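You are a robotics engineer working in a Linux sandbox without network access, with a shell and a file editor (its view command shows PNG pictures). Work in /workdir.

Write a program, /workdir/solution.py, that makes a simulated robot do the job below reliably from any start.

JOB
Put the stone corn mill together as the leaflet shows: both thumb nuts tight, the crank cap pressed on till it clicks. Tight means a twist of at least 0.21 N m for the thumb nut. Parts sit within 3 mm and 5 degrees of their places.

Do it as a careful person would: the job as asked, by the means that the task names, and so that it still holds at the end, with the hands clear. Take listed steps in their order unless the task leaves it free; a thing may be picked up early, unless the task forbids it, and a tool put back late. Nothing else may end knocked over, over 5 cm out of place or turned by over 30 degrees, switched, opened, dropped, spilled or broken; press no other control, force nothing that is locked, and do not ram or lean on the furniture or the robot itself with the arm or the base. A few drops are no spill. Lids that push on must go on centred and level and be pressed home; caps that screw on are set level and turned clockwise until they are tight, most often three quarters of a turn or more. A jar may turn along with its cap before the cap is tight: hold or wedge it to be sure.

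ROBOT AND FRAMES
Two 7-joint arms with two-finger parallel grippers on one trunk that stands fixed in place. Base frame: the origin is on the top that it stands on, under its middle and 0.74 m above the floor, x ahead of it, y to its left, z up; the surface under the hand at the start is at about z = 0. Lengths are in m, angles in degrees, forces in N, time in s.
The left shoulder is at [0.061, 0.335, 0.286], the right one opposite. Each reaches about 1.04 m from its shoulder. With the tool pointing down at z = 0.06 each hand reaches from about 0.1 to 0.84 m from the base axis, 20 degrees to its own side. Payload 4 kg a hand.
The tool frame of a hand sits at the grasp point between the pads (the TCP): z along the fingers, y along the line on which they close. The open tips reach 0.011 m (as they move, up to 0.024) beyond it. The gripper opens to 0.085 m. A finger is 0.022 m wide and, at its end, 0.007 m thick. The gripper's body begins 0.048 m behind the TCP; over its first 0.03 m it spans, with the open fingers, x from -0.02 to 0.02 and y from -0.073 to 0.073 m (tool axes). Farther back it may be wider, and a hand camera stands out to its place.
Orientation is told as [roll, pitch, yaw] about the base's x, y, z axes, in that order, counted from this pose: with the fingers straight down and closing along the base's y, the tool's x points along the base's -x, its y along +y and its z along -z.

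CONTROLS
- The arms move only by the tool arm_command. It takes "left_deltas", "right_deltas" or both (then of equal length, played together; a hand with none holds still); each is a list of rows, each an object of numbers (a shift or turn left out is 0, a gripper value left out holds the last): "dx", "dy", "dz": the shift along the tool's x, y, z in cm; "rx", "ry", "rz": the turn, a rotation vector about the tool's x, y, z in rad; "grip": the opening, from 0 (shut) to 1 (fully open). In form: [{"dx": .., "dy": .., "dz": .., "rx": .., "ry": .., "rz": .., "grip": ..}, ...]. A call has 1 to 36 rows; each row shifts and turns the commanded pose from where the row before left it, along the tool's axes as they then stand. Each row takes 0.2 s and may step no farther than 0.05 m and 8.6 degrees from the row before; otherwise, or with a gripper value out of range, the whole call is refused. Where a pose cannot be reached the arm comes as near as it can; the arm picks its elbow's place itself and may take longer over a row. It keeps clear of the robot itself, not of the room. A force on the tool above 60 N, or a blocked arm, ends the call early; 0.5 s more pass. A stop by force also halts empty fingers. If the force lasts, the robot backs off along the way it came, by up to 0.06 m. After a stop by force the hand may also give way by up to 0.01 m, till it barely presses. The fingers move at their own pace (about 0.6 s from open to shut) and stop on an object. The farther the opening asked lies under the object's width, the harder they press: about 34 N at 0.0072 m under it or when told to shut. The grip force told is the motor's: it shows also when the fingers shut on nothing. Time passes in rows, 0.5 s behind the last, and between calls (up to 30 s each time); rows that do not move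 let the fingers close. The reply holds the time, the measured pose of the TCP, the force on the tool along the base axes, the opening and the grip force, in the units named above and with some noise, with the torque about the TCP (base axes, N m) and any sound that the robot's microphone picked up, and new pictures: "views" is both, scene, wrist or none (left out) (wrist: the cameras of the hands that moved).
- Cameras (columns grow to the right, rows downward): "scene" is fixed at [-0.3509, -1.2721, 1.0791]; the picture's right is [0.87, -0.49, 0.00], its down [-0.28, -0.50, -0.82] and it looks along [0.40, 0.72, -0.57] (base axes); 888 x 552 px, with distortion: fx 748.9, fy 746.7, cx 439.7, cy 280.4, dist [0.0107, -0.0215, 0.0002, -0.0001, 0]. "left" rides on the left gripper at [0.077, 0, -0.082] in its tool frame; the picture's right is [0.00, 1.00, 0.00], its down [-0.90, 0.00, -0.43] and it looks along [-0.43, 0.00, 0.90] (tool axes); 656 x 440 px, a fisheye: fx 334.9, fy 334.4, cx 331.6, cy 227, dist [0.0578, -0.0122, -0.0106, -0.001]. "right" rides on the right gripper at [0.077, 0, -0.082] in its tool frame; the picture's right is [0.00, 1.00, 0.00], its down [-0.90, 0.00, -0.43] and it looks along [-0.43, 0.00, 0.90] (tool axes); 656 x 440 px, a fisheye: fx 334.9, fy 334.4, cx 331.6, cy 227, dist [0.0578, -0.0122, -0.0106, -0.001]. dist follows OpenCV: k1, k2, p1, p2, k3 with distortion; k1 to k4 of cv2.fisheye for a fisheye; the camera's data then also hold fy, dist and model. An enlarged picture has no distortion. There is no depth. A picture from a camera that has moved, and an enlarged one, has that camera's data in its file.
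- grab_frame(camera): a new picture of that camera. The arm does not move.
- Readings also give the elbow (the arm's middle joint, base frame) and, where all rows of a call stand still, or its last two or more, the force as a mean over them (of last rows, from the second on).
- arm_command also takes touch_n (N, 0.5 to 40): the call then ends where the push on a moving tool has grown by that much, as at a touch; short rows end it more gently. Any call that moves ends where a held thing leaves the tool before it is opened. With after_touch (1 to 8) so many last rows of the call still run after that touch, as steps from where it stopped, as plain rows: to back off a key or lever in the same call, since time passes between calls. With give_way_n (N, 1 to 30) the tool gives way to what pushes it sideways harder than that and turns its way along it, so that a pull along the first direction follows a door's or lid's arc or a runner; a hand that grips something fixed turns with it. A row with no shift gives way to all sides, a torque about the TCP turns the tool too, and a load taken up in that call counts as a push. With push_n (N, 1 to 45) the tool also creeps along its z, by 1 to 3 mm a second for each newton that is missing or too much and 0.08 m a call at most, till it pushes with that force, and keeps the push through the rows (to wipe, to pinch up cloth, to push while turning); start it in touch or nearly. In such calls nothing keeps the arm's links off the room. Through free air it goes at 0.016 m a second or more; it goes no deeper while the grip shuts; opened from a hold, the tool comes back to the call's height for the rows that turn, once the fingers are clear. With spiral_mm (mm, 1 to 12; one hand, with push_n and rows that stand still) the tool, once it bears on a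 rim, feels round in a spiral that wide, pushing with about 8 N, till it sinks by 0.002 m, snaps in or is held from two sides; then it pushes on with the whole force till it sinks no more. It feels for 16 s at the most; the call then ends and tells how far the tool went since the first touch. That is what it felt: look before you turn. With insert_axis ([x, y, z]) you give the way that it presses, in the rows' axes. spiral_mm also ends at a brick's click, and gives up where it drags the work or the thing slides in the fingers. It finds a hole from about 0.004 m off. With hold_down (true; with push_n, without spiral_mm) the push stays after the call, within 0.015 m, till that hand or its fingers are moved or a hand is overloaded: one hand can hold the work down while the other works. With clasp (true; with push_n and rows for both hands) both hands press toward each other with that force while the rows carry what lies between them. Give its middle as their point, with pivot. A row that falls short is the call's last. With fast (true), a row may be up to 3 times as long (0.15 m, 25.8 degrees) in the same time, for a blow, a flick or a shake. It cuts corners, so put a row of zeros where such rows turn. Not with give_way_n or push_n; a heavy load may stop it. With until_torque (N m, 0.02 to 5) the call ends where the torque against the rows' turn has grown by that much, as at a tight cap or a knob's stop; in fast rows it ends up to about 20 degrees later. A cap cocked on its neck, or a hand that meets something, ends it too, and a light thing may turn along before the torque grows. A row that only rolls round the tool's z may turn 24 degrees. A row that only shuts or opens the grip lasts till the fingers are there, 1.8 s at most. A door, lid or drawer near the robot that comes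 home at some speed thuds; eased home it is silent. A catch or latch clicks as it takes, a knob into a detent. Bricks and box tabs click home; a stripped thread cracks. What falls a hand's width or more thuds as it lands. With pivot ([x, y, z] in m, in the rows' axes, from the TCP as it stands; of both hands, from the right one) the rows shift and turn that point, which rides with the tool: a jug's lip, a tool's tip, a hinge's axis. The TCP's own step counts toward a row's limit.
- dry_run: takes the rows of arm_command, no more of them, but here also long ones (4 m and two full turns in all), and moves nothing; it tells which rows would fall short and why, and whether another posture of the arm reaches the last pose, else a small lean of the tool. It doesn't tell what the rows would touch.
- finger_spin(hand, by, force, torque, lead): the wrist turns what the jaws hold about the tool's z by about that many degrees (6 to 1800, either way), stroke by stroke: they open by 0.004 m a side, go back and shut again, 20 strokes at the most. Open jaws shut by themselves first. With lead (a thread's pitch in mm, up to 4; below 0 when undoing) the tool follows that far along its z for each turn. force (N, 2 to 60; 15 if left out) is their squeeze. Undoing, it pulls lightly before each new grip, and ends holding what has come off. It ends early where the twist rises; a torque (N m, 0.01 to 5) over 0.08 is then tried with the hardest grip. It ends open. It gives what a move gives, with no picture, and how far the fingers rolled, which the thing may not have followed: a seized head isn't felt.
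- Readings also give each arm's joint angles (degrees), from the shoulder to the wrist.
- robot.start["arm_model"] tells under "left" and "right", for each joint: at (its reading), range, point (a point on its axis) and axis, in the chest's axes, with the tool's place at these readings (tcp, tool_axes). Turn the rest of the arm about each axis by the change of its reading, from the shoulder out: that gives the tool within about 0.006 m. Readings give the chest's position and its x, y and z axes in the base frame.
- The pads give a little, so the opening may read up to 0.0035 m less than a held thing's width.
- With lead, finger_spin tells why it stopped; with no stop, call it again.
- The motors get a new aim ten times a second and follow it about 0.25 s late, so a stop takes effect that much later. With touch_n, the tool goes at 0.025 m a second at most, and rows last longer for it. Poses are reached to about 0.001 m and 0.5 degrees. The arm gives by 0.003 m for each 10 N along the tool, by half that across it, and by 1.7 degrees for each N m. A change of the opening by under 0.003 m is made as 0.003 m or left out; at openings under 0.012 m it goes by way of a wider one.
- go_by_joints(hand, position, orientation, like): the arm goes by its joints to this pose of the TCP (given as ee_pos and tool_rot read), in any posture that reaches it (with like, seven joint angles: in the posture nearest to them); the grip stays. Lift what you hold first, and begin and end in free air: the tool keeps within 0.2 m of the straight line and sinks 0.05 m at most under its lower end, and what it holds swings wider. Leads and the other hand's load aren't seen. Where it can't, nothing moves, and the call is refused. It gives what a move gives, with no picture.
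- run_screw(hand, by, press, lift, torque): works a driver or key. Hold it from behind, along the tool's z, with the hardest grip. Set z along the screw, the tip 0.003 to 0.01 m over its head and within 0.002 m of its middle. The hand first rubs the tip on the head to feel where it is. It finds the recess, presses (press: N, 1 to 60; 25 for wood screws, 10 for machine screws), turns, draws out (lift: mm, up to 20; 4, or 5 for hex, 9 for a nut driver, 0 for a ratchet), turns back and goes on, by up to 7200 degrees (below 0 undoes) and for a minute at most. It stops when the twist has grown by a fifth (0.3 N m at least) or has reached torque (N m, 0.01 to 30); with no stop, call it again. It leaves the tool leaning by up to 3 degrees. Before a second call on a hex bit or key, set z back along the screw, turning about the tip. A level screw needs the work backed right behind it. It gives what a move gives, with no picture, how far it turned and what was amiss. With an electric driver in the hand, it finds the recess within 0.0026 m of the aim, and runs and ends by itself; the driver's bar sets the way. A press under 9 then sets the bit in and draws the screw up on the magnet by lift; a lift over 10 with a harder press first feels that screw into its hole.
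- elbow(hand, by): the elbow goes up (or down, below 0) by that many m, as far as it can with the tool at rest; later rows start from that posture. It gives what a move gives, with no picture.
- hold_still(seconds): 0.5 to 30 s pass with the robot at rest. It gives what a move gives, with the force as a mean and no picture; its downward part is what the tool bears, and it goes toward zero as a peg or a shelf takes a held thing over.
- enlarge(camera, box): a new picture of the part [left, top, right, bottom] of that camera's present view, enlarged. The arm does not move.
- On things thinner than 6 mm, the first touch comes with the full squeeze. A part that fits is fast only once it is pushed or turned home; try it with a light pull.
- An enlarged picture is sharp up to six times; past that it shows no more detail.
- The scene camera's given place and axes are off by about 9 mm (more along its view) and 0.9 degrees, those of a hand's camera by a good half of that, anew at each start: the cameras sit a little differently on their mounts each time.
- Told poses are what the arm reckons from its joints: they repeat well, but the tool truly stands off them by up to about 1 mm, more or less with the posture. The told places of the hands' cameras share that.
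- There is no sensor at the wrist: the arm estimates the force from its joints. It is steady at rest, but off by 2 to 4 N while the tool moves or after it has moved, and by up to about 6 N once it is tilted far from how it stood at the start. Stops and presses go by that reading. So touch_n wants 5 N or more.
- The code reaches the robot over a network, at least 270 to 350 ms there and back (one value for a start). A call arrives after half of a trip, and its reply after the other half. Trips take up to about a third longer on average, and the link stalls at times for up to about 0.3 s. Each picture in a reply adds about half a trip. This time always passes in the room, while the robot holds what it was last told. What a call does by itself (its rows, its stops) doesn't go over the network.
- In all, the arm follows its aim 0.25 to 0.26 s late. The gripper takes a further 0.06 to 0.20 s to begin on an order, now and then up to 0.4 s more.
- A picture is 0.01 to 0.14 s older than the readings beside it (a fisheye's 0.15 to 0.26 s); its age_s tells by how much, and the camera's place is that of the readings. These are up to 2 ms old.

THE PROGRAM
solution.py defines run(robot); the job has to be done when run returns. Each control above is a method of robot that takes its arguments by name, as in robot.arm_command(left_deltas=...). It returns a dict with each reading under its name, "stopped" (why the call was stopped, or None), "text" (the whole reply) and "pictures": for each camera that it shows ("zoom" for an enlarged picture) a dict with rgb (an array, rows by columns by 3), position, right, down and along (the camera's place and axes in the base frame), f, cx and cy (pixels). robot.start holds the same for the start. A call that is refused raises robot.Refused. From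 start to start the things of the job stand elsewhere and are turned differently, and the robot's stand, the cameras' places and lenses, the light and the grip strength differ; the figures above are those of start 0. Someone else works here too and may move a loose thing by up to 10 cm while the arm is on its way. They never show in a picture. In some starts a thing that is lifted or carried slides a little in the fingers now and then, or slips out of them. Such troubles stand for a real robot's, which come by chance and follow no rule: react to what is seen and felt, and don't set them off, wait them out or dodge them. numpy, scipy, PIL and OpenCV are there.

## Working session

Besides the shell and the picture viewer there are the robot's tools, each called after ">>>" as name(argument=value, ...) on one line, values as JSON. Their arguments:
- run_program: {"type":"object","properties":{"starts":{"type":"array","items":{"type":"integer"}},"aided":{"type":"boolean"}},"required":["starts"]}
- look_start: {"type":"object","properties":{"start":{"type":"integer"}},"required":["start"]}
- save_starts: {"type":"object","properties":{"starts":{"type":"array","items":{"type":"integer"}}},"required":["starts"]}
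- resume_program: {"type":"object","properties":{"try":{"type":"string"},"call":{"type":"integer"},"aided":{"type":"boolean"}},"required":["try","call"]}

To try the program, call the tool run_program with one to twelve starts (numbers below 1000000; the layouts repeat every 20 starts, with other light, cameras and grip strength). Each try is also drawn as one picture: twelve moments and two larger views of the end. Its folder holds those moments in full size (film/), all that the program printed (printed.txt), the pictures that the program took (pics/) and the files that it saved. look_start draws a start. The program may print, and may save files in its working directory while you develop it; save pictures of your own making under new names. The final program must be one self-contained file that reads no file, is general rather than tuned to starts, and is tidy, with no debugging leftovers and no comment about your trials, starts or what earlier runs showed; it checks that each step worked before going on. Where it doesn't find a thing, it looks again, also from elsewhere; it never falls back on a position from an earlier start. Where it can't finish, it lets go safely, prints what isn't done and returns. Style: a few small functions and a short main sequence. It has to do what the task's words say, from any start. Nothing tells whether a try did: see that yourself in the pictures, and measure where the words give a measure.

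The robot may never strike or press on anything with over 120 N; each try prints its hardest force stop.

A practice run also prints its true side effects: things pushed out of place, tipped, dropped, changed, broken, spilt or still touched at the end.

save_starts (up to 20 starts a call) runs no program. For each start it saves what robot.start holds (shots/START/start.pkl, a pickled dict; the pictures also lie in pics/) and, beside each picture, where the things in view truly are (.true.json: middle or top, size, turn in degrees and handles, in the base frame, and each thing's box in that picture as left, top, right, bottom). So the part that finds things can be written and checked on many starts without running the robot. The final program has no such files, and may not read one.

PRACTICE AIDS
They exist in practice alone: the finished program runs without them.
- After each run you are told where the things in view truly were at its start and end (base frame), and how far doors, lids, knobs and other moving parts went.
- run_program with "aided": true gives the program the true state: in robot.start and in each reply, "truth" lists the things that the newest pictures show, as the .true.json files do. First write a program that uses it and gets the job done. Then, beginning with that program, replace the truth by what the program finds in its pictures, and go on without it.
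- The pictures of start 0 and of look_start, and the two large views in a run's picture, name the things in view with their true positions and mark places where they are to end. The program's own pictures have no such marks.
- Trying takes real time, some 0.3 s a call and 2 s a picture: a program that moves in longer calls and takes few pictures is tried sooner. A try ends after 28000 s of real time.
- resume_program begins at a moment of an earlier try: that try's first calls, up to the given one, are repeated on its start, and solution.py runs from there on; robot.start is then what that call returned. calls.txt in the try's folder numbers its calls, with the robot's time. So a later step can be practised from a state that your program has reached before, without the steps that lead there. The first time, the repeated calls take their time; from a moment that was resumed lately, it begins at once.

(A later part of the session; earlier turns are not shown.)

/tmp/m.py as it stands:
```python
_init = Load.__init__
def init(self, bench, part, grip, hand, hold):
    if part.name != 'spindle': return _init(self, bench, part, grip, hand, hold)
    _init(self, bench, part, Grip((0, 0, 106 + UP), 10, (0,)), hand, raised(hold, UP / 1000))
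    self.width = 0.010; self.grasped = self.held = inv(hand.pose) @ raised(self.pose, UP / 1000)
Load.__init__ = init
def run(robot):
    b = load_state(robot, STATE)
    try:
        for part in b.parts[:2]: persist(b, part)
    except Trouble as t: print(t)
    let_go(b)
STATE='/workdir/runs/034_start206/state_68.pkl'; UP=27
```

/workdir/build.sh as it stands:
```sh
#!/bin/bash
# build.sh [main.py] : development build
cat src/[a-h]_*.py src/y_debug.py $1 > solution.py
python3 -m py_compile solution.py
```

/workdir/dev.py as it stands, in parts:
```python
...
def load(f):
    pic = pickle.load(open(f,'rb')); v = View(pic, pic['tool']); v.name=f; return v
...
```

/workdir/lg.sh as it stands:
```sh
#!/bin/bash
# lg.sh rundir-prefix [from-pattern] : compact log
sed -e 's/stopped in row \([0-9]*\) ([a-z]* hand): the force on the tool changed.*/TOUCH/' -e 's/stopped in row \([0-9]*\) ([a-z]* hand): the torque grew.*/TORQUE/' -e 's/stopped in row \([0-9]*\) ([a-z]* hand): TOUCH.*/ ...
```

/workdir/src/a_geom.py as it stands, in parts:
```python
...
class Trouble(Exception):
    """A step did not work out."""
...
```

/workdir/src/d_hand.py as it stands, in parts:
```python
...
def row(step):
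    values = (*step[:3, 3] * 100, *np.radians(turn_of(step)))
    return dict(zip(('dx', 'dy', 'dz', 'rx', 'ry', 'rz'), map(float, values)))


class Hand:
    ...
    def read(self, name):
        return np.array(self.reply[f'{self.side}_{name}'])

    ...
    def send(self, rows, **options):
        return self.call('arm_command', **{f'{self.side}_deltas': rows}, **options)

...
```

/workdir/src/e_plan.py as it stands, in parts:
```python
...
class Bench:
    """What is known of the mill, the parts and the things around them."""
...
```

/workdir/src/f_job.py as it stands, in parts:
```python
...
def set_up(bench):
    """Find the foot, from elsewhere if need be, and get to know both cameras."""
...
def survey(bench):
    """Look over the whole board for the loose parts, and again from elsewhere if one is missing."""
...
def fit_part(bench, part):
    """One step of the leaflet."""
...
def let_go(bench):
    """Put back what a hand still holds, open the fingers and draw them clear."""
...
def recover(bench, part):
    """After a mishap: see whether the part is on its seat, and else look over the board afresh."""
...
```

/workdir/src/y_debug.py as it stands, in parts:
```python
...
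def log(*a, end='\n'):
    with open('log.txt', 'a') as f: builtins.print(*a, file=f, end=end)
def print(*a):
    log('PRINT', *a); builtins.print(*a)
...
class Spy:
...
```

View /workdir/runs/041_start402/film.png

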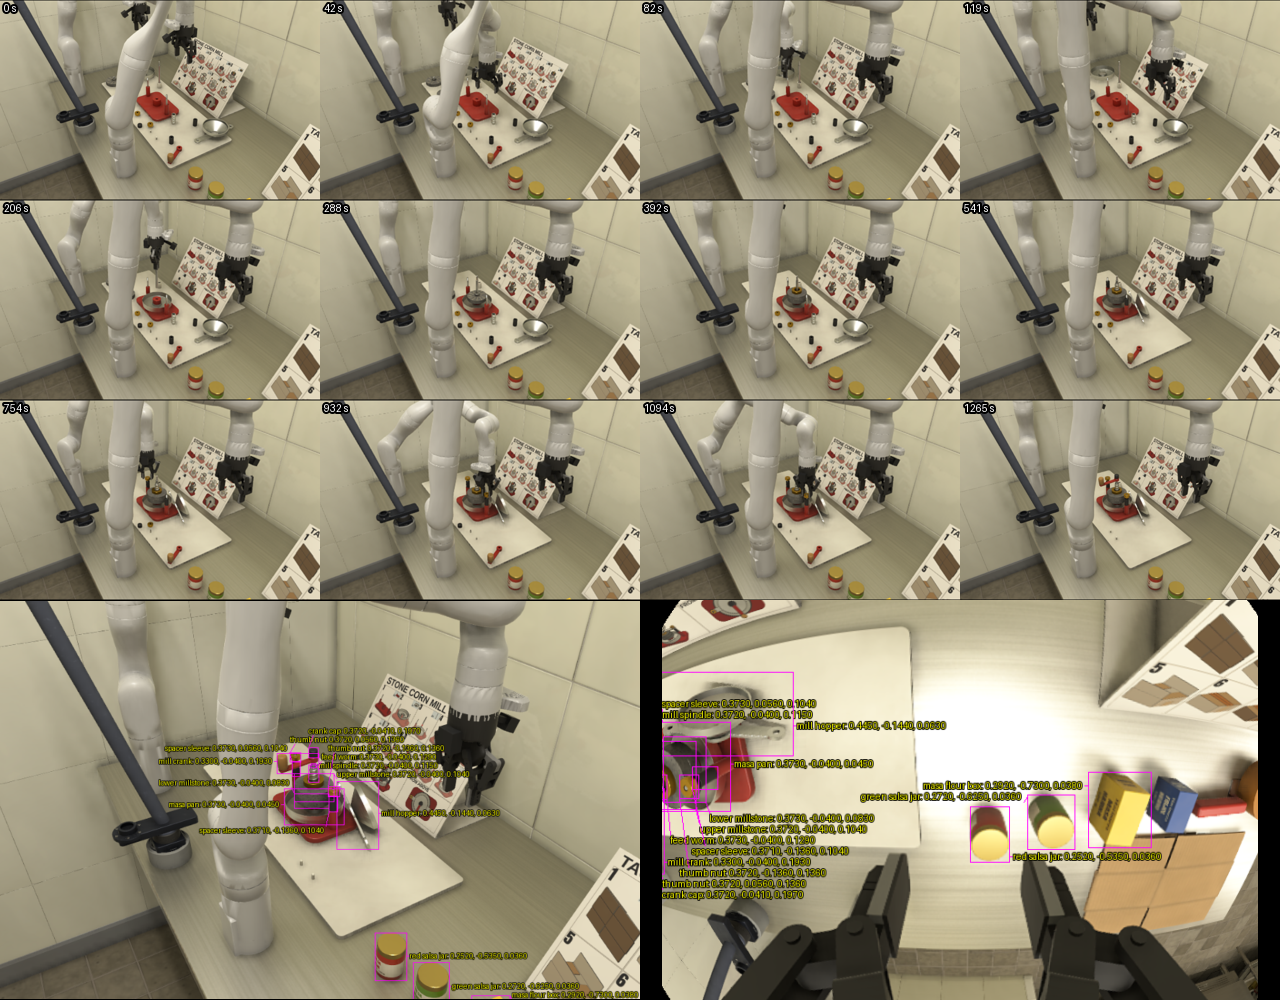

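```bash
cd /workdir; ls runs/041_start402 runs/041_start402/pics | head -100 | tr '\n' ' '; grep -n -i "left the\|slip" runs/041_start402/calls.txt | cut -c1-250; head -5 runs/041_start402/calls.txt | cut -c1-250
```

```text
runs/041_start402: calls.txt film film.png pics printed.txt solution.py  runs/041_start402/pics: 000_left.json 000_left.png 000_right.json 000_right.png 000_scene.json 000_scene.png 005_left.json 005_left.png 006_right.json 006_right.png 010_right.json 010_right.png 012_zoom.json 012_zoom.png 013_zoom.json 013_zoom.png 017_zoom.json 017_zoom.png 018_zoom.json 018_zoom.png 019_zoom.json 019_zoom.png 022_zoom.json 022_zoom.png 023_zoom.json 023_zoom.png 026_zoom.json 026_zoom.png 027_zoom.json 027_zoom.png 028_zoom.json 028_zoom.png 034_left.json 034_left.png 036_zoom.json 036_zoom.png 037_zoom.json 037_zoom.png 040_zoom.json 040_zoom.png 042_zoom.json 042_zoom.png 043_zoom.json 043_zoom.png 046_zoom.json 046_zoom.png 047_zoom.json 047_zoom.png 050_zoom.json 050_zoom.png 051_zoom.json 051_zoom.png 052_zoom.json 052_zoom.png 056_left.json 056_left.png 059_left.json 059_left.png 061_left.json 061_left.png 067_right.json 067_right.png 069_right.json 069_right.png 072_right.json 072_right.png 077_zoom.json 077_zoom.png 085_zoom.json 085_zoom.png 091_zoom.json 091_zoom.png 094_zoom.json 094_zoom.png 102_zoom.json 102_zoom.png 108_zoom.json 108_zoom.png 112_zoom.json 112_zoom.png 119_zoom.json 119_zoom.png 127_zoom.json 127_zoom.png 130_zoom.json 130_zoom.png 145_left.json 145_left.png 147_left.json 147_left.png 149_left.json 1 8.0 s go_by_joints
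2 17.5 s go_by_joints
3 17.8 s grab_frame
4 18.3 s grab_frame
5 21.3 s arm_command
```

```bash
cd /workdir && ls runs/041_start402/pics/*.png | sed 's/.*\///' | tr '\n' ' ' | cut -c900-2200; echo; cat runs/041_start402/pics/077_zoom.json; sed -n 205,240p runs/041_start402/calls.txt | tr '\n' ';'; cat sheet.py
```

```text
oom.png 360_zoom.png 449_zoom.png 453_zoom.png 459_zoom.png 467_zoom.png 473_zoom.png 475_zoom.png 481_zoom.png 485_zoom.png 492_zoom.png 494_zoom.png 497_zoom.png 499_zoom.png 501_zoom.png 508_zoom.png 512_zoom.png 

{"position": [0.5476, 0.3114, 0.1825], "right": [0.0021, -1.0, 0.0004], "down": [-0.9035, -0.0016, 0.4286], "along": [-0.4286, -0.0012, -0.9035], "f": 487.4, "cx": 335.8, "cy": 367.8, "age_s": 0.215}205 530.0 s arm_command;206 531.2 s arm_command;207 533.0 s arm_command;208 534.5 s arm_command;209 534.8 s enlarge;210 541.1 s arm_command;211 542.7 s arm_command;212 548.5 s arm_command;213 548.8 s enlarge;214 550.3 s arm_command;215 553.8 s arm_command;216 555.4 s arm_command;217 557.0 s arm_command;218 561.9 s arm_command;219 562.2 s enlarge;220 563.9 s arm_command;221 567.9 s arm_command;222 570.6 s arm_command;223 572.0 s arm_command;224 577.6 s arm_command;225 579.3 s arm_command;226 584.7 s arm_command;227 586.2 s arm_command;228 591.8 s arm_command;229 593.2 s arm_command;230 598.6 s arm_command;231 600.0 s arm_command;232 605.6 s arm_command;233 607.3 s arm_command;234 612.7 s arm_command;235 614.1 s arm_command;236 619.7 s arm_command;237 621.1 s arm_command;238 626.6 s arm_command;239 628.0 s arm_command;240 633.6 s arm_command;import sys
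from PIL import Image, ImageDraw
def sheet(files, out, cols=3, size=520):
    rows=(len(files)+cols-1)//cols
    ims=[Image.open(f).convert('RGB') for f in files]
    for im in ims: im.thumbnail((size,size))
    h=max(im.size[1] for im in ims)
    W=Image.new('RGB',(cols*size,rows*h))
    for i,(f,im) in enumerate(zip(files,ims)):
        ImageDraw.Draw(im).text((4,4),'/'.join(f.split('/')[-2:]),fill=(0,255,255))
        W.paste(im,((i%cols)*size,(i//cols)*h))
    W.save(out)
if __name__=='__main__':
    sheet(sys.argv[4:], sys.argv[1], int(sys.argv[2]), int(sys.argv[3]))
```

```bash
cd /workdir && grep -h "seated" runs/0{20,22,24,34,39}_*/log.txt | wc -l; python3 - <<'E'
import glob,re,collections,numpy as np
Q=collections.defaultdict(list)
for f in sorted(sum([glob.glob(f'runs/{p}*/log.txt') for p in ('020','022','024','034','039')],[])):
    cur=None
    for l in open(f):
        m=re.search(r'===== (.*)',l)
        if m: cur=m.group(1).strip()
        m=re.search(r'seated (\S+)',l)
        if m: Q['seated '+cur].append(float(m.group(1)))
        m=re.search(r'locate (\S+)',l)
        if m: Q['locate '+cur].append(float(m.group(1)))
for k in sorted(Q): print(k,len(Q[k]),np.round(np.sort(Q[k])[:8],2),np.median(Q[k]))
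E
```

```text
591
locate cap 87 [0.16 0.17 0.45 0.49 0.52 0.52 0.52 0.53] 0.66
locate crank 91 [0.38 0.42 0.45 0.46 0.46 0.46 0.47 0.49] 0.69
locate hopper 52 [0.23 0.64 0.64 0.67 0.67 0.68 0.69 0.7 ] 0.78
locate lower stone 60 [0.22 0.25 0.27 0.27 0.29 0.62 0.68 0.76] 0.895
locate pan 61 [0.18 0.54 0.55 0.56 0.57 0.59 0.6  0.6 ] 0.65
locate sleeve 104 [0.06 0.59 0.61 0.62 0.62 0.63 0.63 0.63] 0.72
locate spindle 52 [0.68 0.68 0.68 0.7  0.7  0.7  0.7  0.71] 0.78
locate thumb nut 129 [0.17 0.55 0.57 0.58 0.59 0.6  0.6  0.61] 0.68
locate upper stone 52 [0.75 0.79 0.8  0.82 0.86 0.86 0.86 0.87] 0.925
locate worm 60 [0.09 0.09 0.1  0.11 0.12 0.12 0.13 0.13] 0.905
seated cap 66 [0.43 0.45 0.45 0.46 0.47 0.47 0.47 0.48] 0.53
seated crank 48 [0.44 0.49 0.61 0.61 0.62 0.62 0.62 0.63] 0.67
seated hopper 49 [0.71 0.74 0.74 0.75 0.75 0.75 0.76 0.77] 0.8
seated lower stone 51 [0.75 0.77 0.77 0.78 0.78 0.78 0.78 0.78] 0.81
seated pan 52 [0.47 0.58 0.59 0.59 0.6  0.6  0.61 0.61] 0.63
seated recover cap 1 [0.33] 0.33
seated sleeve 98 [0.6  0.6  0.61 0.61 0.62 0.63 0.64 0.64] 0.71
seated spindle 52 [0.64 0.65 0.66 0.67 0.67 0.68 0.68 0.68] 0.74
seated thumb nut 74 [0.6  0.6  0.61 0.61 0.62 0.62 0.63 0.64] 0.68
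seated upper stone 51 [0.76 0.77 0.77 0.77 0.78 0.78 0.78 0.78] 0.81
seated worm 49 [0.69 0.71 0.71 0.71 0.71 0.71 0.71 0.72] 0.75
```

```bash
cd /workdir && ls runs/041_start402/pics/*.png | sed 's/.*\///' | awk -F_ '$1>125 && $1<260' | tr '\n' ' '; cd runs/041_start402/pics; python3 /workdir/sheet.py /workdir/v/a.png 4 400 $(ls *.png | awk -F_ '$1>200 && $1<246')
```

```text
127_zoom.png 130_zoom.png 145_left.png 147_left.png 149_left.png 154_right.png 156_right.png 158_right.png 163_zoom.png 169_zoom.png 177_zoom.png 182_zoom.png 188_zoom.png 195_zoom.png 199_zoom.png 205_zoom.png 208_zoom.png 211_zoom.png 216_zoom.png 219_zoom.png 226_zoom.png 231_zoom.png 235_zoom.png 248_zoom.png 253_zoom.png 259_zoom.png 
```

View /workdir/v/a.png

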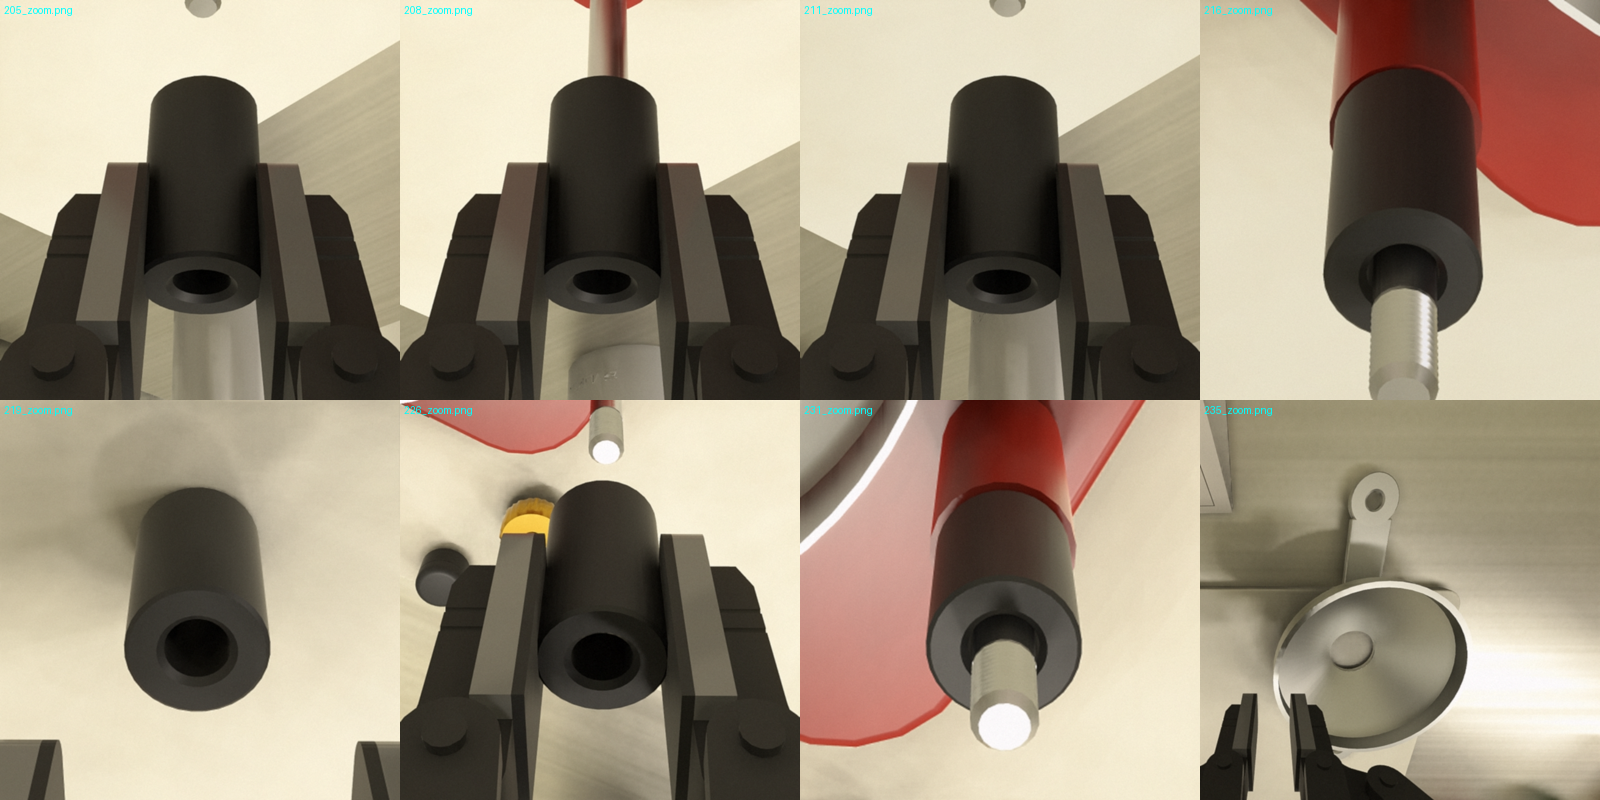

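View /workdir/runs/041_start402/pics/248_zoom.png

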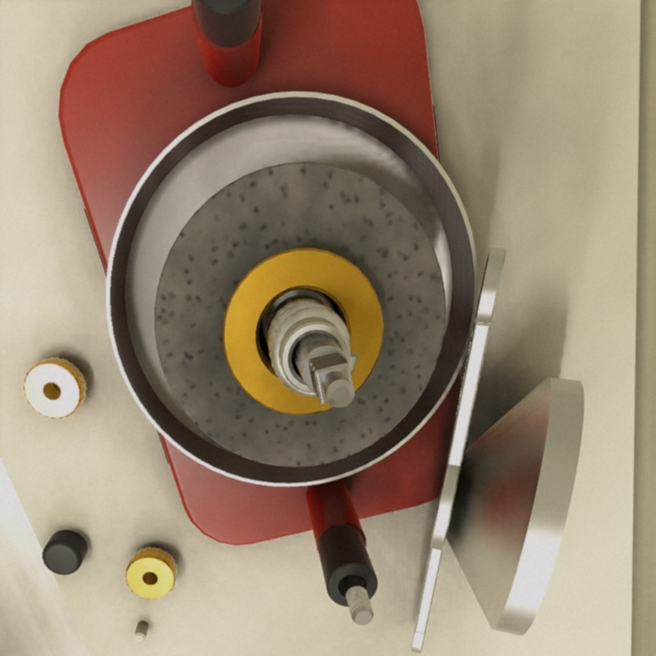

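View /workdir/runs/041_start410/film.png

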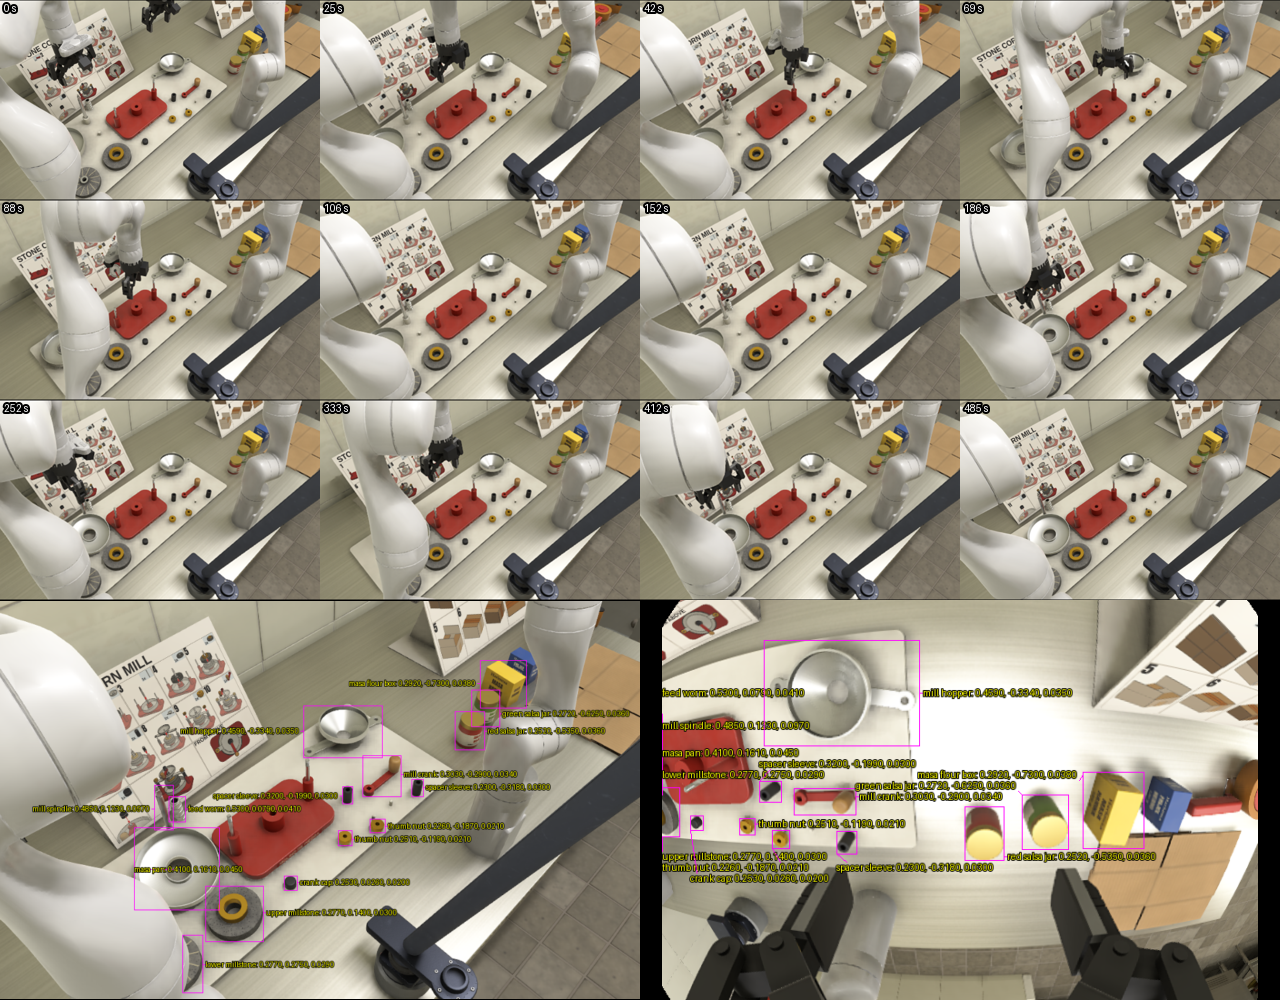

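```bash
cd /workdir && cat dev.py t8.py m6.py; python3 - <<'E'
import pickle,glob
fs=sorted(glob.glob('runs/039_start320/v1[3-6]*.pkl'))
print(fs)
for f in fs[:8]:
    v=pickle.load(open(f,'rb'))
    for t in v['truth']:
        if 'worm' in t['name']: print(f,t)
E
./lg.sh 039_start320 "===== worm" | head -30
```

```text
import sys, glob, pickle, time
from PIL import Image
for f in sorted(glob.glob('/workdir/src/[a-f]_*.py')): exec(compile(open(f).read(), f, 'exec'))
np.set_printoptions(precision=3, suppress=True, linewidth=200)
from sheet import sheet
def load(f):
    pic = pickle.load(open(f,'rb')); v = View(pic, pic['tool']); v.name=f; return v
def draw(v, shape, pose, name, crop=False):
    im = v.lens['rgb'].copy(); _, px, n = v.trace(shape, pose)
    for u in px: cv2.circle(im,(int(u[0]*8),int(u[1]*8)),7,(0,255,255),-1,cv2.LINE_AA,3)
    Image.fromarray(im).save(name); return name
def note(*a): pass
from dev import *
import glob, pickle, sys, collections
from multiprocessing import Pool
np.set_printoptions(precision=1, suppress=True, linewidth=200)
NAMES = {'PAN': 'masa pan', 'SPINDLE': 'mill spindle', 'HEAD': 'mill spindle', 'LOWER': 'lower millstone', 'UPPER': 'upper millstone', 'WORM': 'feed worm', 'SLEEVE': 'spacer sleeve', 'HOPPER': 'mill hopper', 'NUT': 'thumb nut', 'CRANK': 'mill crank', 'CAP': 'crank cap'}
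MID = {'PAN': 15, 'SPINDLE': 84.5, 'HEAD': 84.5, 'LOWER': 17, 'UPPER': 17.5, 'WORM': 29, 'SLEEVE': 18, 'HOPPER': 23, 'NUT': 8.5, 'CRANK': 22, 'CAP': 8}
def loadview(p):
    d=pickle.load(open(p,'rb')); return View(d,d['tool'],d['mount'],gripper(d['width'])[:7]), d
SL=[[0.002, 0.0005, 0.003, 1, 4, 3],[0.001, 0.0005, 0.003, 1, 4, 3],[0.0006, 0.0005, 0.003, 1, 4, 3],[0.001, 0.0005, 0.0015, 1, 4, 3]]
def job(f):
    F=pickle.load(open(f,'rb')); v,d=loadview(f.replace('/f','/v')); name=F['shape'][0]; shape=globals()[name]
    ts=[t for t in d['truth'] if t['name']==NAMES[name]]
    if not ts: return None
    def err(p):
        mid = apply(p, (0.041 * (name == 'CRANK'), 0, MID[name] / 1000)); return min((t['centre']-mid for t in ts),key=norm)*1000
    G=F['guesses'][:4]
    return f,name,err(G[0]),[[(err(p),q) for p,q in [refine(shape,v,[g],F['axes'],s,0.005) for g in G]] for s in SL]
if __name__=='__main__':
    files=[]
    for run in sorted(glob.glob('runs/019*')+glob.glob('runs/020*')+glob.glob('runs/022*')):
        L=open(run+'/log.txt').read().split('\n'); first=False
        for l in L:
            if "'grip': 0.0" in l: first=True
            if 'in hand' in l and first: files.append(run+'/f'+l.split('(o')[1][:3]+'.pkl'); first=False
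    print(len(files)); R=[r for r in Pool(2).map(job,files) if r]; pickle.dump(R,open('/tmp/inhand.pkl','wb'))
def run(robot):
    b = load_state(robot, STATE)
    try:
        for part in b.parts: persist(b, part)
        point_crank(b, b.parts[-2])
    except Trouble as t: print(t)
    let_go(b)
    for t in b.hands[0].robot.grab_frame(camera='scene')['truth']: log('END', t['name'], t['centre'], 'yaw', t['yaw'], 'tilt', t['tilt'])
['runs/039_start320/v132.pkl', 'runs/039_start320/v134.pkl', 'runs/039_start320/v136.pkl', 'runs/039_start320/v140.pkl', 'runs/039_start320/v142.pkl', 'runs/039_start320/v144.pkl', 'runs/039_start320/v147.pkl', 'runs/039_start320/v149.pkl', 'runs/039_start320/v151.pkl', 'runs/039_start320/v155.pkl', 'runs/039_start320/v157.pkl', 'runs/039_start320/v159.pkl', 'runs/039_start320/v162.pkl']
runs/039_start320/v132.pkl {'name': 'feed worm', 'centre': [0.492, 0.007, 0.023], 'size': [0.023, 0.023, 0.058], 'yaw': 20.0, 'tilt': 90, 'foot_top_z': [0.008, 0.038]}
runs/039_start320/v134.pkl {'name': 'feed worm', 'centre': [0.492, 0.007, 0.023], 'size': [0.023, 0.023, 0.058], 'yaw': 20.0, 'tilt': 90, 'foot_top_z': [0.008, 0.038]}
runs/039_start320/v136.pkl {'name': 'feed worm', 'centre': [0.492, 0.007, 0.023], 'size': [0.023, 0.023, 0.058], 'yaw': 20.0, 'tilt': 90, 'foot_top_z': [0.008, 0.038]}
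runs/039_start320/v140.pkl {'name': 'feed worm', 'centre': [0.492, 0.007, 0.023], 'size': [0.023, 0.023, 0.058], 'yaw': 20.0, 'tilt': 90, 'foot_top_z': [0.008, 0.038]}
runs/039_start320/v142.pkl {'name': 'feed worm', 'centre': [0.492, 0.007, 0.023], 'size': [0.023, 0.023, 0.058], 'yaw': 20.0, 'tilt': 90, 'foot_top_z': [0.008, 0.038]}
runs/039_start320/v144.pkl {'name': 'feed worm', 'centre': [0.492, 0.007, 0.023], 'size': [0.023, 0.023, 0.058], 'yaw': 20.0, 'tilt': 90, 'foot_top_z': [0.008, 0.038]}
runs/039_start320/v147.pkl {'name': 'feed worm', 'centre': [0.492, 0.007, 0.023], 'size': [0.023, 0.023, 0.058], 'yaw': 20.0, 'tilt': 90, 'foot_top_z': [0.008, 0.038]}
runs/039_start320/v149.pkl {'name': 'feed worm', 'centre': [0.492, 0.007, 0.023], 'size': [0.023, 0.023, 0.058], 'yaw': 20.0, 'tilt': 90, 'foot_top_z': [0.008, 0.038]}
    ===== worm
== state 114 after call 114
#115 t307 l  p[400.3,300.2,339.5] d[0.3,0.3,-0.5] F[-2,0,-1] w63.9 ey0.37  
#116 t309 r {'grip': 35.0} p[399.7,-499.8,339.9] d[-0.2,0.2,-0.1] F[1,0,1] w35.7 ey-0.32  
#117 t314 r  p[503.7,-19.7,123.8] d[-0.3,0.3,-0.2] F[1,-1,0] w35.7 ey-0.17  
    (o118) [true-seen [0.1,0.1,0.0] tilt 0 yaw 131 seen 0]    locate 0.96 [-1.15,0.9] 0.2
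#119 t316 r  p[503.0,-18.3,123.5] d[0.1,0.8,-0.3] F[1,0,0] w35.7 ey-0.17  
#120 t319 r {'touch_n': 10} p[502.2,-19.5,73.0] d[-0.7,-0.4,-0.0] F[1,0,0] w35.7 ey-0.16  
#121 t321 r {'grip': 0.0} p[502.3,-19.4,73.4] d[-0.3,-0.2,0.4] F[1,0,0] w22.9 ey-0.16  
#122 t322 r  p[502.6,-19.3,93.3] d[0.1,-0.0,0.2] F[0,1,-2] w22.9 ey-0.16  
#123 t324 r  p[502.6,-19.5,212.6] d[130.5,20.7,-77.8] F[1,1,-1] w0.0 ey-0.19 stopped in row 5 (right hand): the held thing left the tool; the commanded pose is now the me
PRINT the part slipped out of the fingers
NOW feed worm [0.492,0.007,0.023] yaw 20.0 tilt 90
    ===== recover worm
== state 124 after call 124
#125 t326 r  p[502.7,-19.5,212.6] d[0.1,0.0,0.0] F[1,0,-1] w0.0 ey-0.19  
#126 t328 l {'grip': 75.9} p[400.3,300.2,339.4] d[0.2,0.2,-0.4] F[-2,0,-1] w76.0 ey0.37  
#127 t329 l  p[400.3,300.2,339.4] d[0.0,0.0,0.0] F[-2,0,0] w76.0 ey0.37  
#128 t330 r {'grip': 12.0} p[502.7,-19.5,212.6] d[0.1,-0.0,0.0] F[1,1,-1] w12.1 ey-0.19  
#129 t332 r  p[502.6,-19.8,280.3] d[-0.1,-0.3,0.3] F[1,0,-1] w12.1 ey-0.19  
#130 t334 r {'grip': 85.0} p[502.7,-19.9,279.8] d[0.0,-0.3,-0.3] F[1,0,-1] w85.3 ey-0.19  
#131 t337 r  p[361.6,-80.0,292.0] d[0.1,0.1,-0.0] F[1,0,-1] w85.3 ey-0.25  
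#133 t341 r  p[361.4,-230.2,291.5] d[0.2,-0.1,-0.5] F[0,1,0] w85.3 ey-0.29  
#135 t344 r  p[360.6,-380.1,292.2] d[-0.3,-0.0,0.2] F[0,1,-1] w85.3 ey-0.30  
#137 t347 r  p[400.1,-500.4,340.3] d[0.1,-0.3,0.3] F[0,2,-1] w85.3 ey-0.31  
#138 t349 l {'grip': 85.0} p[400.3,300.4,339.2] d[0.0,0.2,-0.2] F[-2,0,0] w84.9 ey0.37  
#139 t353 l  p[362.3,0.2,291.7] d[0.6,0.3,-0.3] F[0,1,-1] w84.9 ey0.28  
#141 t356 l  p[362.4,149.6,292.4] d[0.4,-0.3,0.4] F[-1,1,-1] w84.9 ey0.35  
#143 t360 l  p[362.1,300.0,291.9] d[-0.3,0.1,-0.1] F[0,0,0] w84.9 ey0.37  
    found 0.52 [462.0,-302.0,12.0] 90.0
```

```bash
cd /workdir && for s in 401 403 406 410; do echo $s; ls runs/041_start$s/pics/*.png | sed 's/.*\///' | awk -F_ '$1>70' | tr '\n' ' ' | sed 's/.png//g;s/_zoom//g'; echo; done
```

```text
401
074 082 088 093 100 106 112 119 127 132 141_right 143_right 145_right 150_left 152_left 154_left 158 164 172 177 183 190 195 201 207 211 218 223 226 233 240 244 250 341 345 352 445 448 454 462 468 470 476 479 486 488 495 498 504 
403
072_right 077 085 091 094 102 108 112 119 127 130 138_left 140_left 143_left 147_right 149_right 152_right 157 164 171 175 182 188 192 198 204 208 215 220 223 230 237 241 247 255 261 342 349 355 362 369 372 374 453 457 464 466 472 475 481 488 495 497 504 507 513 
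406
072_right 077 085 091 094 102 108 112 119 127 130 137 145 150 157 163 167 173 179 184 190 196 199 206 212 216 222 344 347 353 360 367 494 497 503 505 511 514 521 528 535 539 551_left 554_left 556_left 560_right 562_right 564_right 567 573 575 582 585 
410
072_right 077 092_left 095_left 097_left 102_right 104_right 106_right 111 119_left 121_left 123_left 128_right 130_right 133_right 138 146_left 148_left 150_left 154_right 157_right 159_right 164 171_left 174_left 176_left 181_right 183_right 186_right 191 
```

```bash
cd /workdir && python3 sheet.py v/a.png 4 400 runs/041_start401/pics/{132,158}_zoom.png runs/041_start403/pics/{130,157}_zoom.png runs/041_start406/pics/{528,535,539}_zoom.png runs/041_start410/pics/111_zoom.png
```

```text
(no output)
```

View /workdir/v/a.png

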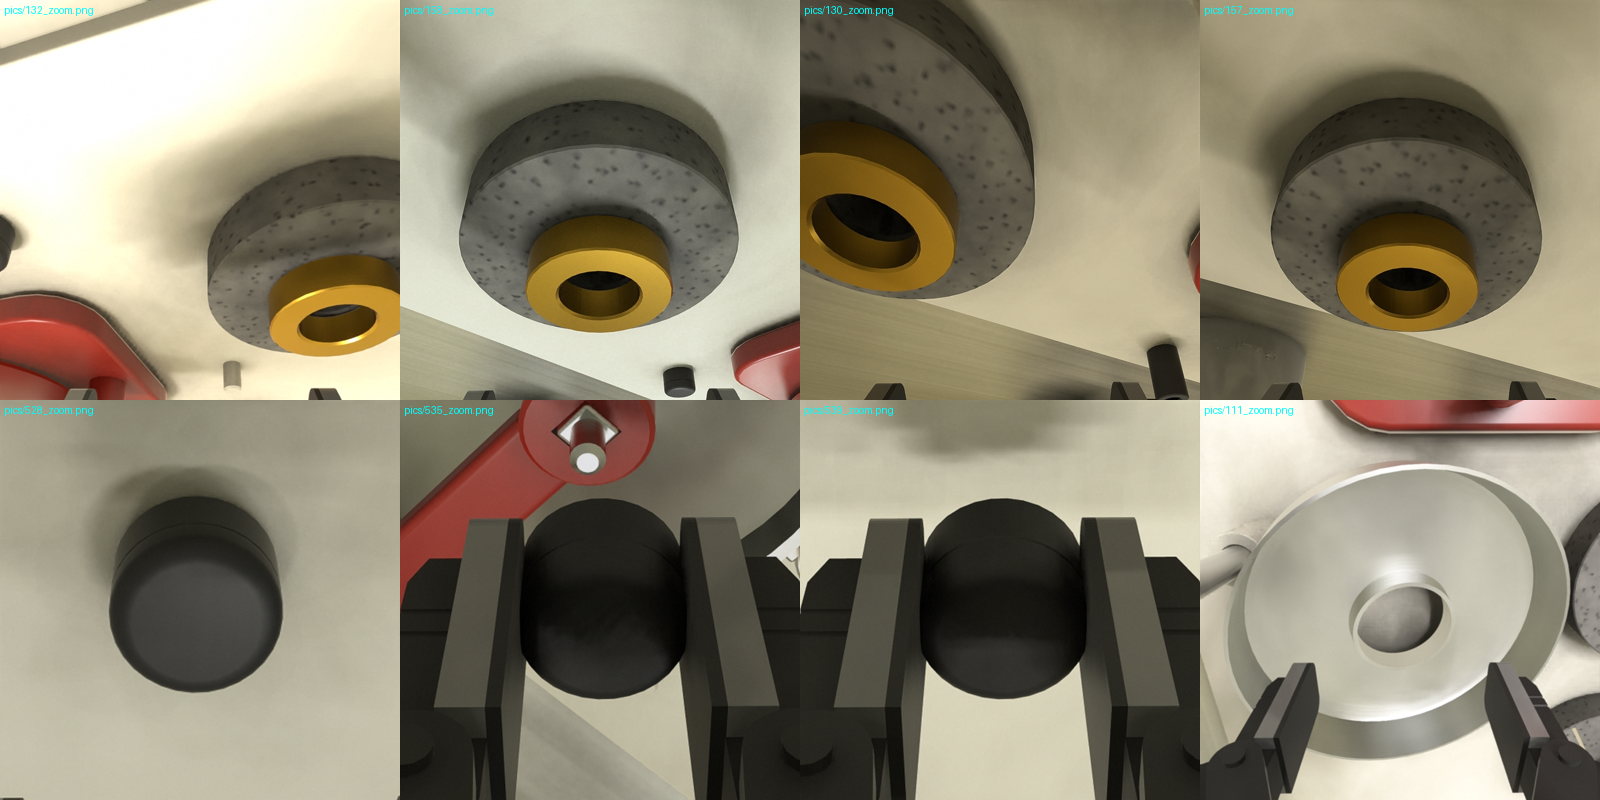

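```bash
cd /workdir && cat > m11.py <<'E'

# ---- practice only: let each part go at a random point of its way
import random
DROP = [False]
_follow = Hand.follow
def follow(self, path, **options):
    if DROP[0] == 2 and len(path) > 6:
        DROP[0] = False
        k = random.randint(len(path) // 4, len(path) - 2)
        path = path[:k + 4]
        rows = [row(inv(a) @ b) for a, b in zip(path, path[1:])]
        rows[k - 1]['grip'] = float(min(1, (self.read('width') + 0.012) / 0.085))
        for first in range(0, len(rows), 36):
            self.aim = path[min(first + 36, len(rows))]
            if self.send(rows[first:first + 36]): break
        log('DROP at', (path[k][:3, 3] * 1000).round().tolist())
        self.send([{'grip': 0.0}, {}, {}]) if False else self.send([{}] * 6)
        raise Trouble('the part slipped out of the fingers (forced)')
    return _follow(self, path, **options)
Hand.follow = follow
_travel = Bench.travel
def travel(self, hand, goal, load=None):
    if load and DROP[0]: DROP[0] = 2
    try: _travel(self, hand, goal, load)
    except Trouble as t:
        if 'slipped' in str(t): self.load = None
        raise
Bench.travel = travel
E
cat > m12.py <<'E'
def tighten(load, seat): load.bench.load = None
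def run(robot):
    b = Bench(Spy(robot)); random.seed(int(robot.start['left_ee_pos'][0] * 1e4) + int(robot.start['right_ee_pos'][1] * 1e4))
    set_up(b); survey(b)
    for part in b.parts:
        try:
            DROP[0] = part.name != 'spindle'
            try: fit_part(b, part)
            except Trouble as t:
                log('PRINT', t); DROP[0] = False; recover(b, part)
                if not part.home and part.name not in ('thumb nut', 'cap'): fit_part(b, part)
        except Trouble as t:
            log('PRINT', t, '- skipped')
            try: let_go(b)
            except Trouble: pass
            part.home = True
E
cat m11.py m12.py > /tmp/m.py; ./build.sh /tmp/m.py
```

```text
(no output)
```

>>> run_program(starts=[420,421], aided=true)

```text
start 420: the program ran to its end; ended at 2117 s after 746 calls; force stops 0; side effects: ml lower was dropped, not set down; ml hopper was dropped, not set down; ml worm was dropped, not set down; ml crank was dropped, not set down; ml upper was dropped, not set down; picture: runs/042_start420/film.png
truly, at the start (base frame, m): masa pan middle [0.52, 0.31, 0.027], turned -158.0 degrees; mill spindle middle [0.482, 0.125, 0.097], turned -90.0 degrees; lower millstone middle [0.277, 0.275, 0.029], turned -90.0 degrees; upper millstone middle [0.277, 0.14, 0.03], turned -90.0 degrees; feed worm middle [0.503, -0.019, 0.041], turned 131.0 degrees; spacer sleeve middle [0.376, -0.242, 0.03], turned -102.0 degrees; spacer sleeve middle [0.223, -0.338, 0.03], turned 103.0 degrees; mill hopper middle [0.462, -0.302, 0.035], turned -90.0 degrees; mill crank middle [0.332, -0.297, 0.034], turned -90.0 degrees; thumb nut middle [0.281, -0.338, 0.021], turned 169.0 degrees; thumb nut middle [0.311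, -0.396, 0.021], turned 57.0 degrees; crank cap middle [0.25, -0.087, 0.02], turned -166.0 degrees; mill foot middle [0.372, -0.04, 0.078], turned -90.0 degrees; white parts board middle [0.372, -0.04, 0.024], turned -90.0 degrees; mill leaflet middle [0.663, -0.078, 0.133], turned -88.0 degrees
truly, at the end (base frame, m): masa pan middle [0.372, -0.041, 0.045], turned 130.0 degrees; mill spindle middle [0.372, -0.04, 0.115], turned -91.0 degrees; lower millstone middle [0.346, 0.018, 0.078], turned 111.0 degrees; upper millstone middle [0.175, -0.078, 0.018], turned -157.0 degrees; feed worm middle [0.48, -0.056, 0.023], turned 148.0 degrees; spacer sleeve middle [0.376, -0.239, 0.03], turned -127.0 degrees; spacer sleeve middle [0.372, -0.136, 0.104], turned -138.0 degrees; mill hopper middle [0.399, -0.06, 0.093], turned 53.0 degrees; mill crank middle [0.311, -0.212, 0.024], turned -105.0 degrees; thumb nut middle [0.284, -0.338, 0.021], turned 174.0 degrees; thumb nut middle [0.372, 0.056, 0.144], turned 98.0 degrees; crank cap middle [0.249, -0.087, 0.02], turned -166.0 degrees; red salsa jar middle [0.252, -0.535, 0.036], turned -100.0 degrees; green salsa jar middle [0.272, -0.625, 0.036], turned -98.0 degrees

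start 421: the program ran to its end; ended at 2408 s after 818 calls; force stops 0; side effects: ml nut0 was dropped, not set down; ml pan was dropped, not set down; ml upper was dropped, not set down; ml hopper was dropped, not set down; ml nut1 was dropped, not set down; picture: runs/042_start421/film.png
truly, at the start (base frame, m): masa pan middle [0.42, 0.276, 0.027], turned -126.0 degrees; mill spindle middle [0.432, 0.075, 0.097], turned -90.0 degrees; lower millstone middle [0.227, 0.225, 0.029], turned -90.0 degrees; upper millstone middle [0.227, 0.09, 0.03], turned -90.0 degrees; feed worm middle [0.475, -0.173, 0.041], turned 57.0 degrees; spacer sleeve middle [0.323, -0.343, 0.03], turned -155.0 degrees; spacer sleeve middle [0.173, -0.242, 0.03], turned -36.0 degrees; mill hopper middle [0.412, -0.352, 0.035], turned -90.0 degrees; mill crank middle [0.282, -0.347, 0.034], turned -90.0 degrees; thumb nut middle [0.214, -0.254, 0.021], turned -92.0 degrees; thumb nut middle [0.324, -0.409, 0.021], turned -74.0 degrees; crank cap middle [0.208, 0.007, 0.02], turned -153.0 degrees; mill leaflet middle [0.613, -0.081, 0.133], turned -90.0 degrees; mill foot middle [0.322, -0.09, 0.078], turned -90.0 degrees; white parts board middle [0.322, -0.09, 0.024], turned -90.0 degrees
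truly, at the end (base frame, m): masa pan middle [0.342, 0.092, 0.036], turned -178.0 degrees; mill spindle middle [0.322, -0.09, 0.115], turned -95.0 degrees; lower millstone middle [0.227, 0.225, 0.029], turned -90.0 degrees; upper millstone middle [0.322, -0.091, 0.084], turned 43.0 degrees; feed worm middle [0.322, -0.09, 0.095], turned 76.0 degrees; spacer sleeve middle [0.441, -0.126, 0.022], turned -165.0 degrees; spacer sleeve middle [0.322, 0.007, 0.104], turned -65.0 degrees; mill hopper middle [0.414, -0.142, 0.049], turned 91.0 degrees; mill crank middle [0.355, -0.289, 0.034], turned -150.0 degrees; thumb nut middle [0.286, 0.001, 0.039], turned 94.0 degrees; thumb nut middle [0.323, -0.24, 0.021], turned -49.0 degrees; crank cap middle [0.232, -0.024, 0.02], turned 156.0 degrees; red salsa jar middle [0.202, -0.585, 0.036], turned -100.0 degrees; green salsa jar middle [0.222, -0.675, 0.036], turned -98.0 degrees
```

```bash
cd /workdir; for r in runs/042_*; do echo $r; grep -E "^DROP|^NOW|^PRINT|===== [a-z]" $r/log.txt | grep -v "===== recover" | cut -c1-100 | uniq | awk '/=====/{printf "\n%s %s:",$2,$3; next}{printf " | %s",$0}' | sed 's/PRINT the part slipped out of the fingers (forced)//; s/PRINT //g' | cut -c1-260; echo; done
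```

```text
runs/042_start420

pan : | DROP at [372.0, -40.0, 120.0] |  | NOW masa pan [0.374, -0.039, 0.045] yaw 125.0 tilt 0
spindle :
lower stone: | DROP at [379.0, -32.0, 278.0] |  | NOW lower millstone [0.352, 0.021, 0.078] yaw 105.0 tilt 124 | NOW upper millstone [0.277, 0.14, 0.03] yaw -90.0 tilt 0
lower stone: | the part slipped out of the fingers - skipped
upper stone: | DROP at [348.0, 17.0, 276.0] |  | NOW lower millstone [0.352, 0.021, 0.078] yaw 104.0 tilt 124 | NOW upper millstone [0.175, -0.078, 0.018] yaw -157.0 tilt 180
upper stone: | the upper stone was not found - skipped
worm : | DROP at [502.0, -19.0, 206.0] |  | NOW feed worm [0.48, -0.056, 0.023] yaw 148.0 tilt 90
worm : | the worm was not found - skipped
sleeve : | the sleeve is not where it was | NOW spacer sleeve [0.376, -0.242, 0.03] yaw -102.0 tilt 0 | NOW spacer sleeve [0.265, -0.272, 0.03] yaw 102.0 tilt 0
sleeve : | the sleeve does not go down - skipped
sleeve : | DROP at [375.0, -243.0, 214.0] |  | NOW spacer sleeve [0.375, -0.242, 0.03] yaw -128.0 tilt 0 | NOW spacer sleeve [0.265, -0.272, 0.03] yaw 110.0 tilt 0
sleeve :
hopper : | DROP at [324.0, -52.0, 290.0] |  | NOW mill hopper [0.399, -0.06, 0.093] yaw 53.0 tilt 89
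thumb nut: | DROP at [372.0, 56.0, 204.0] |  | NOW thumb nut [0.281, -0.338, 0.021] yaw 169.0 tilt 0 | NOW thumb nut [0.372, 0.056, 0.144] yaw 98.0 tilt 0
thumb nut: | DROP at [292.0, -345.0, 112.0] |  | NOW thumb nut [0.284, -0.338, 0.021] yaw 174.0 tilt 0 | NOW thumb nut [0.372, 0.056, 0.144] yaw 98.0 tilt 0
crank : | DROP at [338.0, -220.0, 255.0] |  | NOW mill crank [0.311, -0.212, 0.024] yaw -105.0 tilt 87 | NOW crank cap [0.249, -0.087, 0.02] yaw -166.0 tilt 0
crank : | the crank was not found - skipped
cap : | DROP at [378.0, -239.0, 256.0] |  | NOW crank cap [0.249, -0.087, 0.02] yaw -166.0 tilt 0

runs/042_start421

pan : | DROP at [359.0, 51.0, 236.0] |  | NOW masa pan [0.351, 0.062, 0.075] yaw 179.0 tilt 48
pan : | the pan is not where it was - skipped
spindle :
lower stone: | the lower stone is not where it was | NOW lower millstone [0.227, 0.225, 0.029] yaw -90.0 tilt 0 | NOW upper millstone [0.227, 0.09, 0.03] yaw -90.0 tilt 0
lower stone: | there is no way to take the lower stone - skipped
upper stone: | DROP at [327.0, -96.0, 276.0] |  | NOW lower millstone [0.227, 0.225, 0.029] yaw -90.0 tilt 0 | NOW upper millstone [0.323, -0.091, 0.084] yaw 43.0 tilt 0
upper stone: | the upper stone was not found - skipped
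worm : | DROP at [476.0, -173.0, 206.0] |  | NOW feed worm [0.476, -0.174, 0.041] yaw 53.0 tilt 0
worm :
sleeve : | DROP at [326.0, -168.0, 271.0] |  | NOW spacer sleeve [0.418, -0.13, 0.021] yaw -168.0 tilt 90 | NOW spacer sleeve [0.173, -0.242, 0.03] yaw -36.0 tilt 0
sleeve : | the sleeve is not where it was | NOW spacer sleeve [0.418, -0.13, 0.021] yaw -168.0 tilt 90 | NOW spacer sleeve [0.322, 0.006, 0.104] yaw -65.0 tilt 0
sleeve : | something is in the way of the fingers at the sleeve - skipped
hopper : | DROP at [375.0, -147.0, 290.0] |  | NOW mill hopper [0.404, -0.141, 0.054] yaw 95.0 tilt 30
hopper : | the hopper is not where it was - skipped
thumb nut: | DROP at [321.0, 7.0, 205.0] |  | NOW thumb nut [0.286, 0.001, 0.039] yaw 94.0 tilt 0 | NOW thumb nut [0.324, -0.409, 0.021] yaw -74.0 tilt 0
thumb nut: | DROP at [323.0, -242.0, 204.0] |  | NOW thumb nut [0.286, 0.001, 0.039] yaw 94.0 tilt 0 | NOW thumb nut [0.323, -0.24, 0.021] yaw -49.0 tilt 0
crank : | DROP at [300.0, -390.0, 84.0] |  | NOW mill crank [0.288, -0.347, 0.034] yaw -95.0 tilt 0 | NOW crank cap [0.208, 0.007, 0.02] yaw -153.0 tilt 0
crank : | the part slipped out of the fingers - skipped
cap : | DROP at [296.0, -65.0, 256.0] |  | NOW crank cap [0.232, -0.024, 0.02] yaw 156.0 tilt 0
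```

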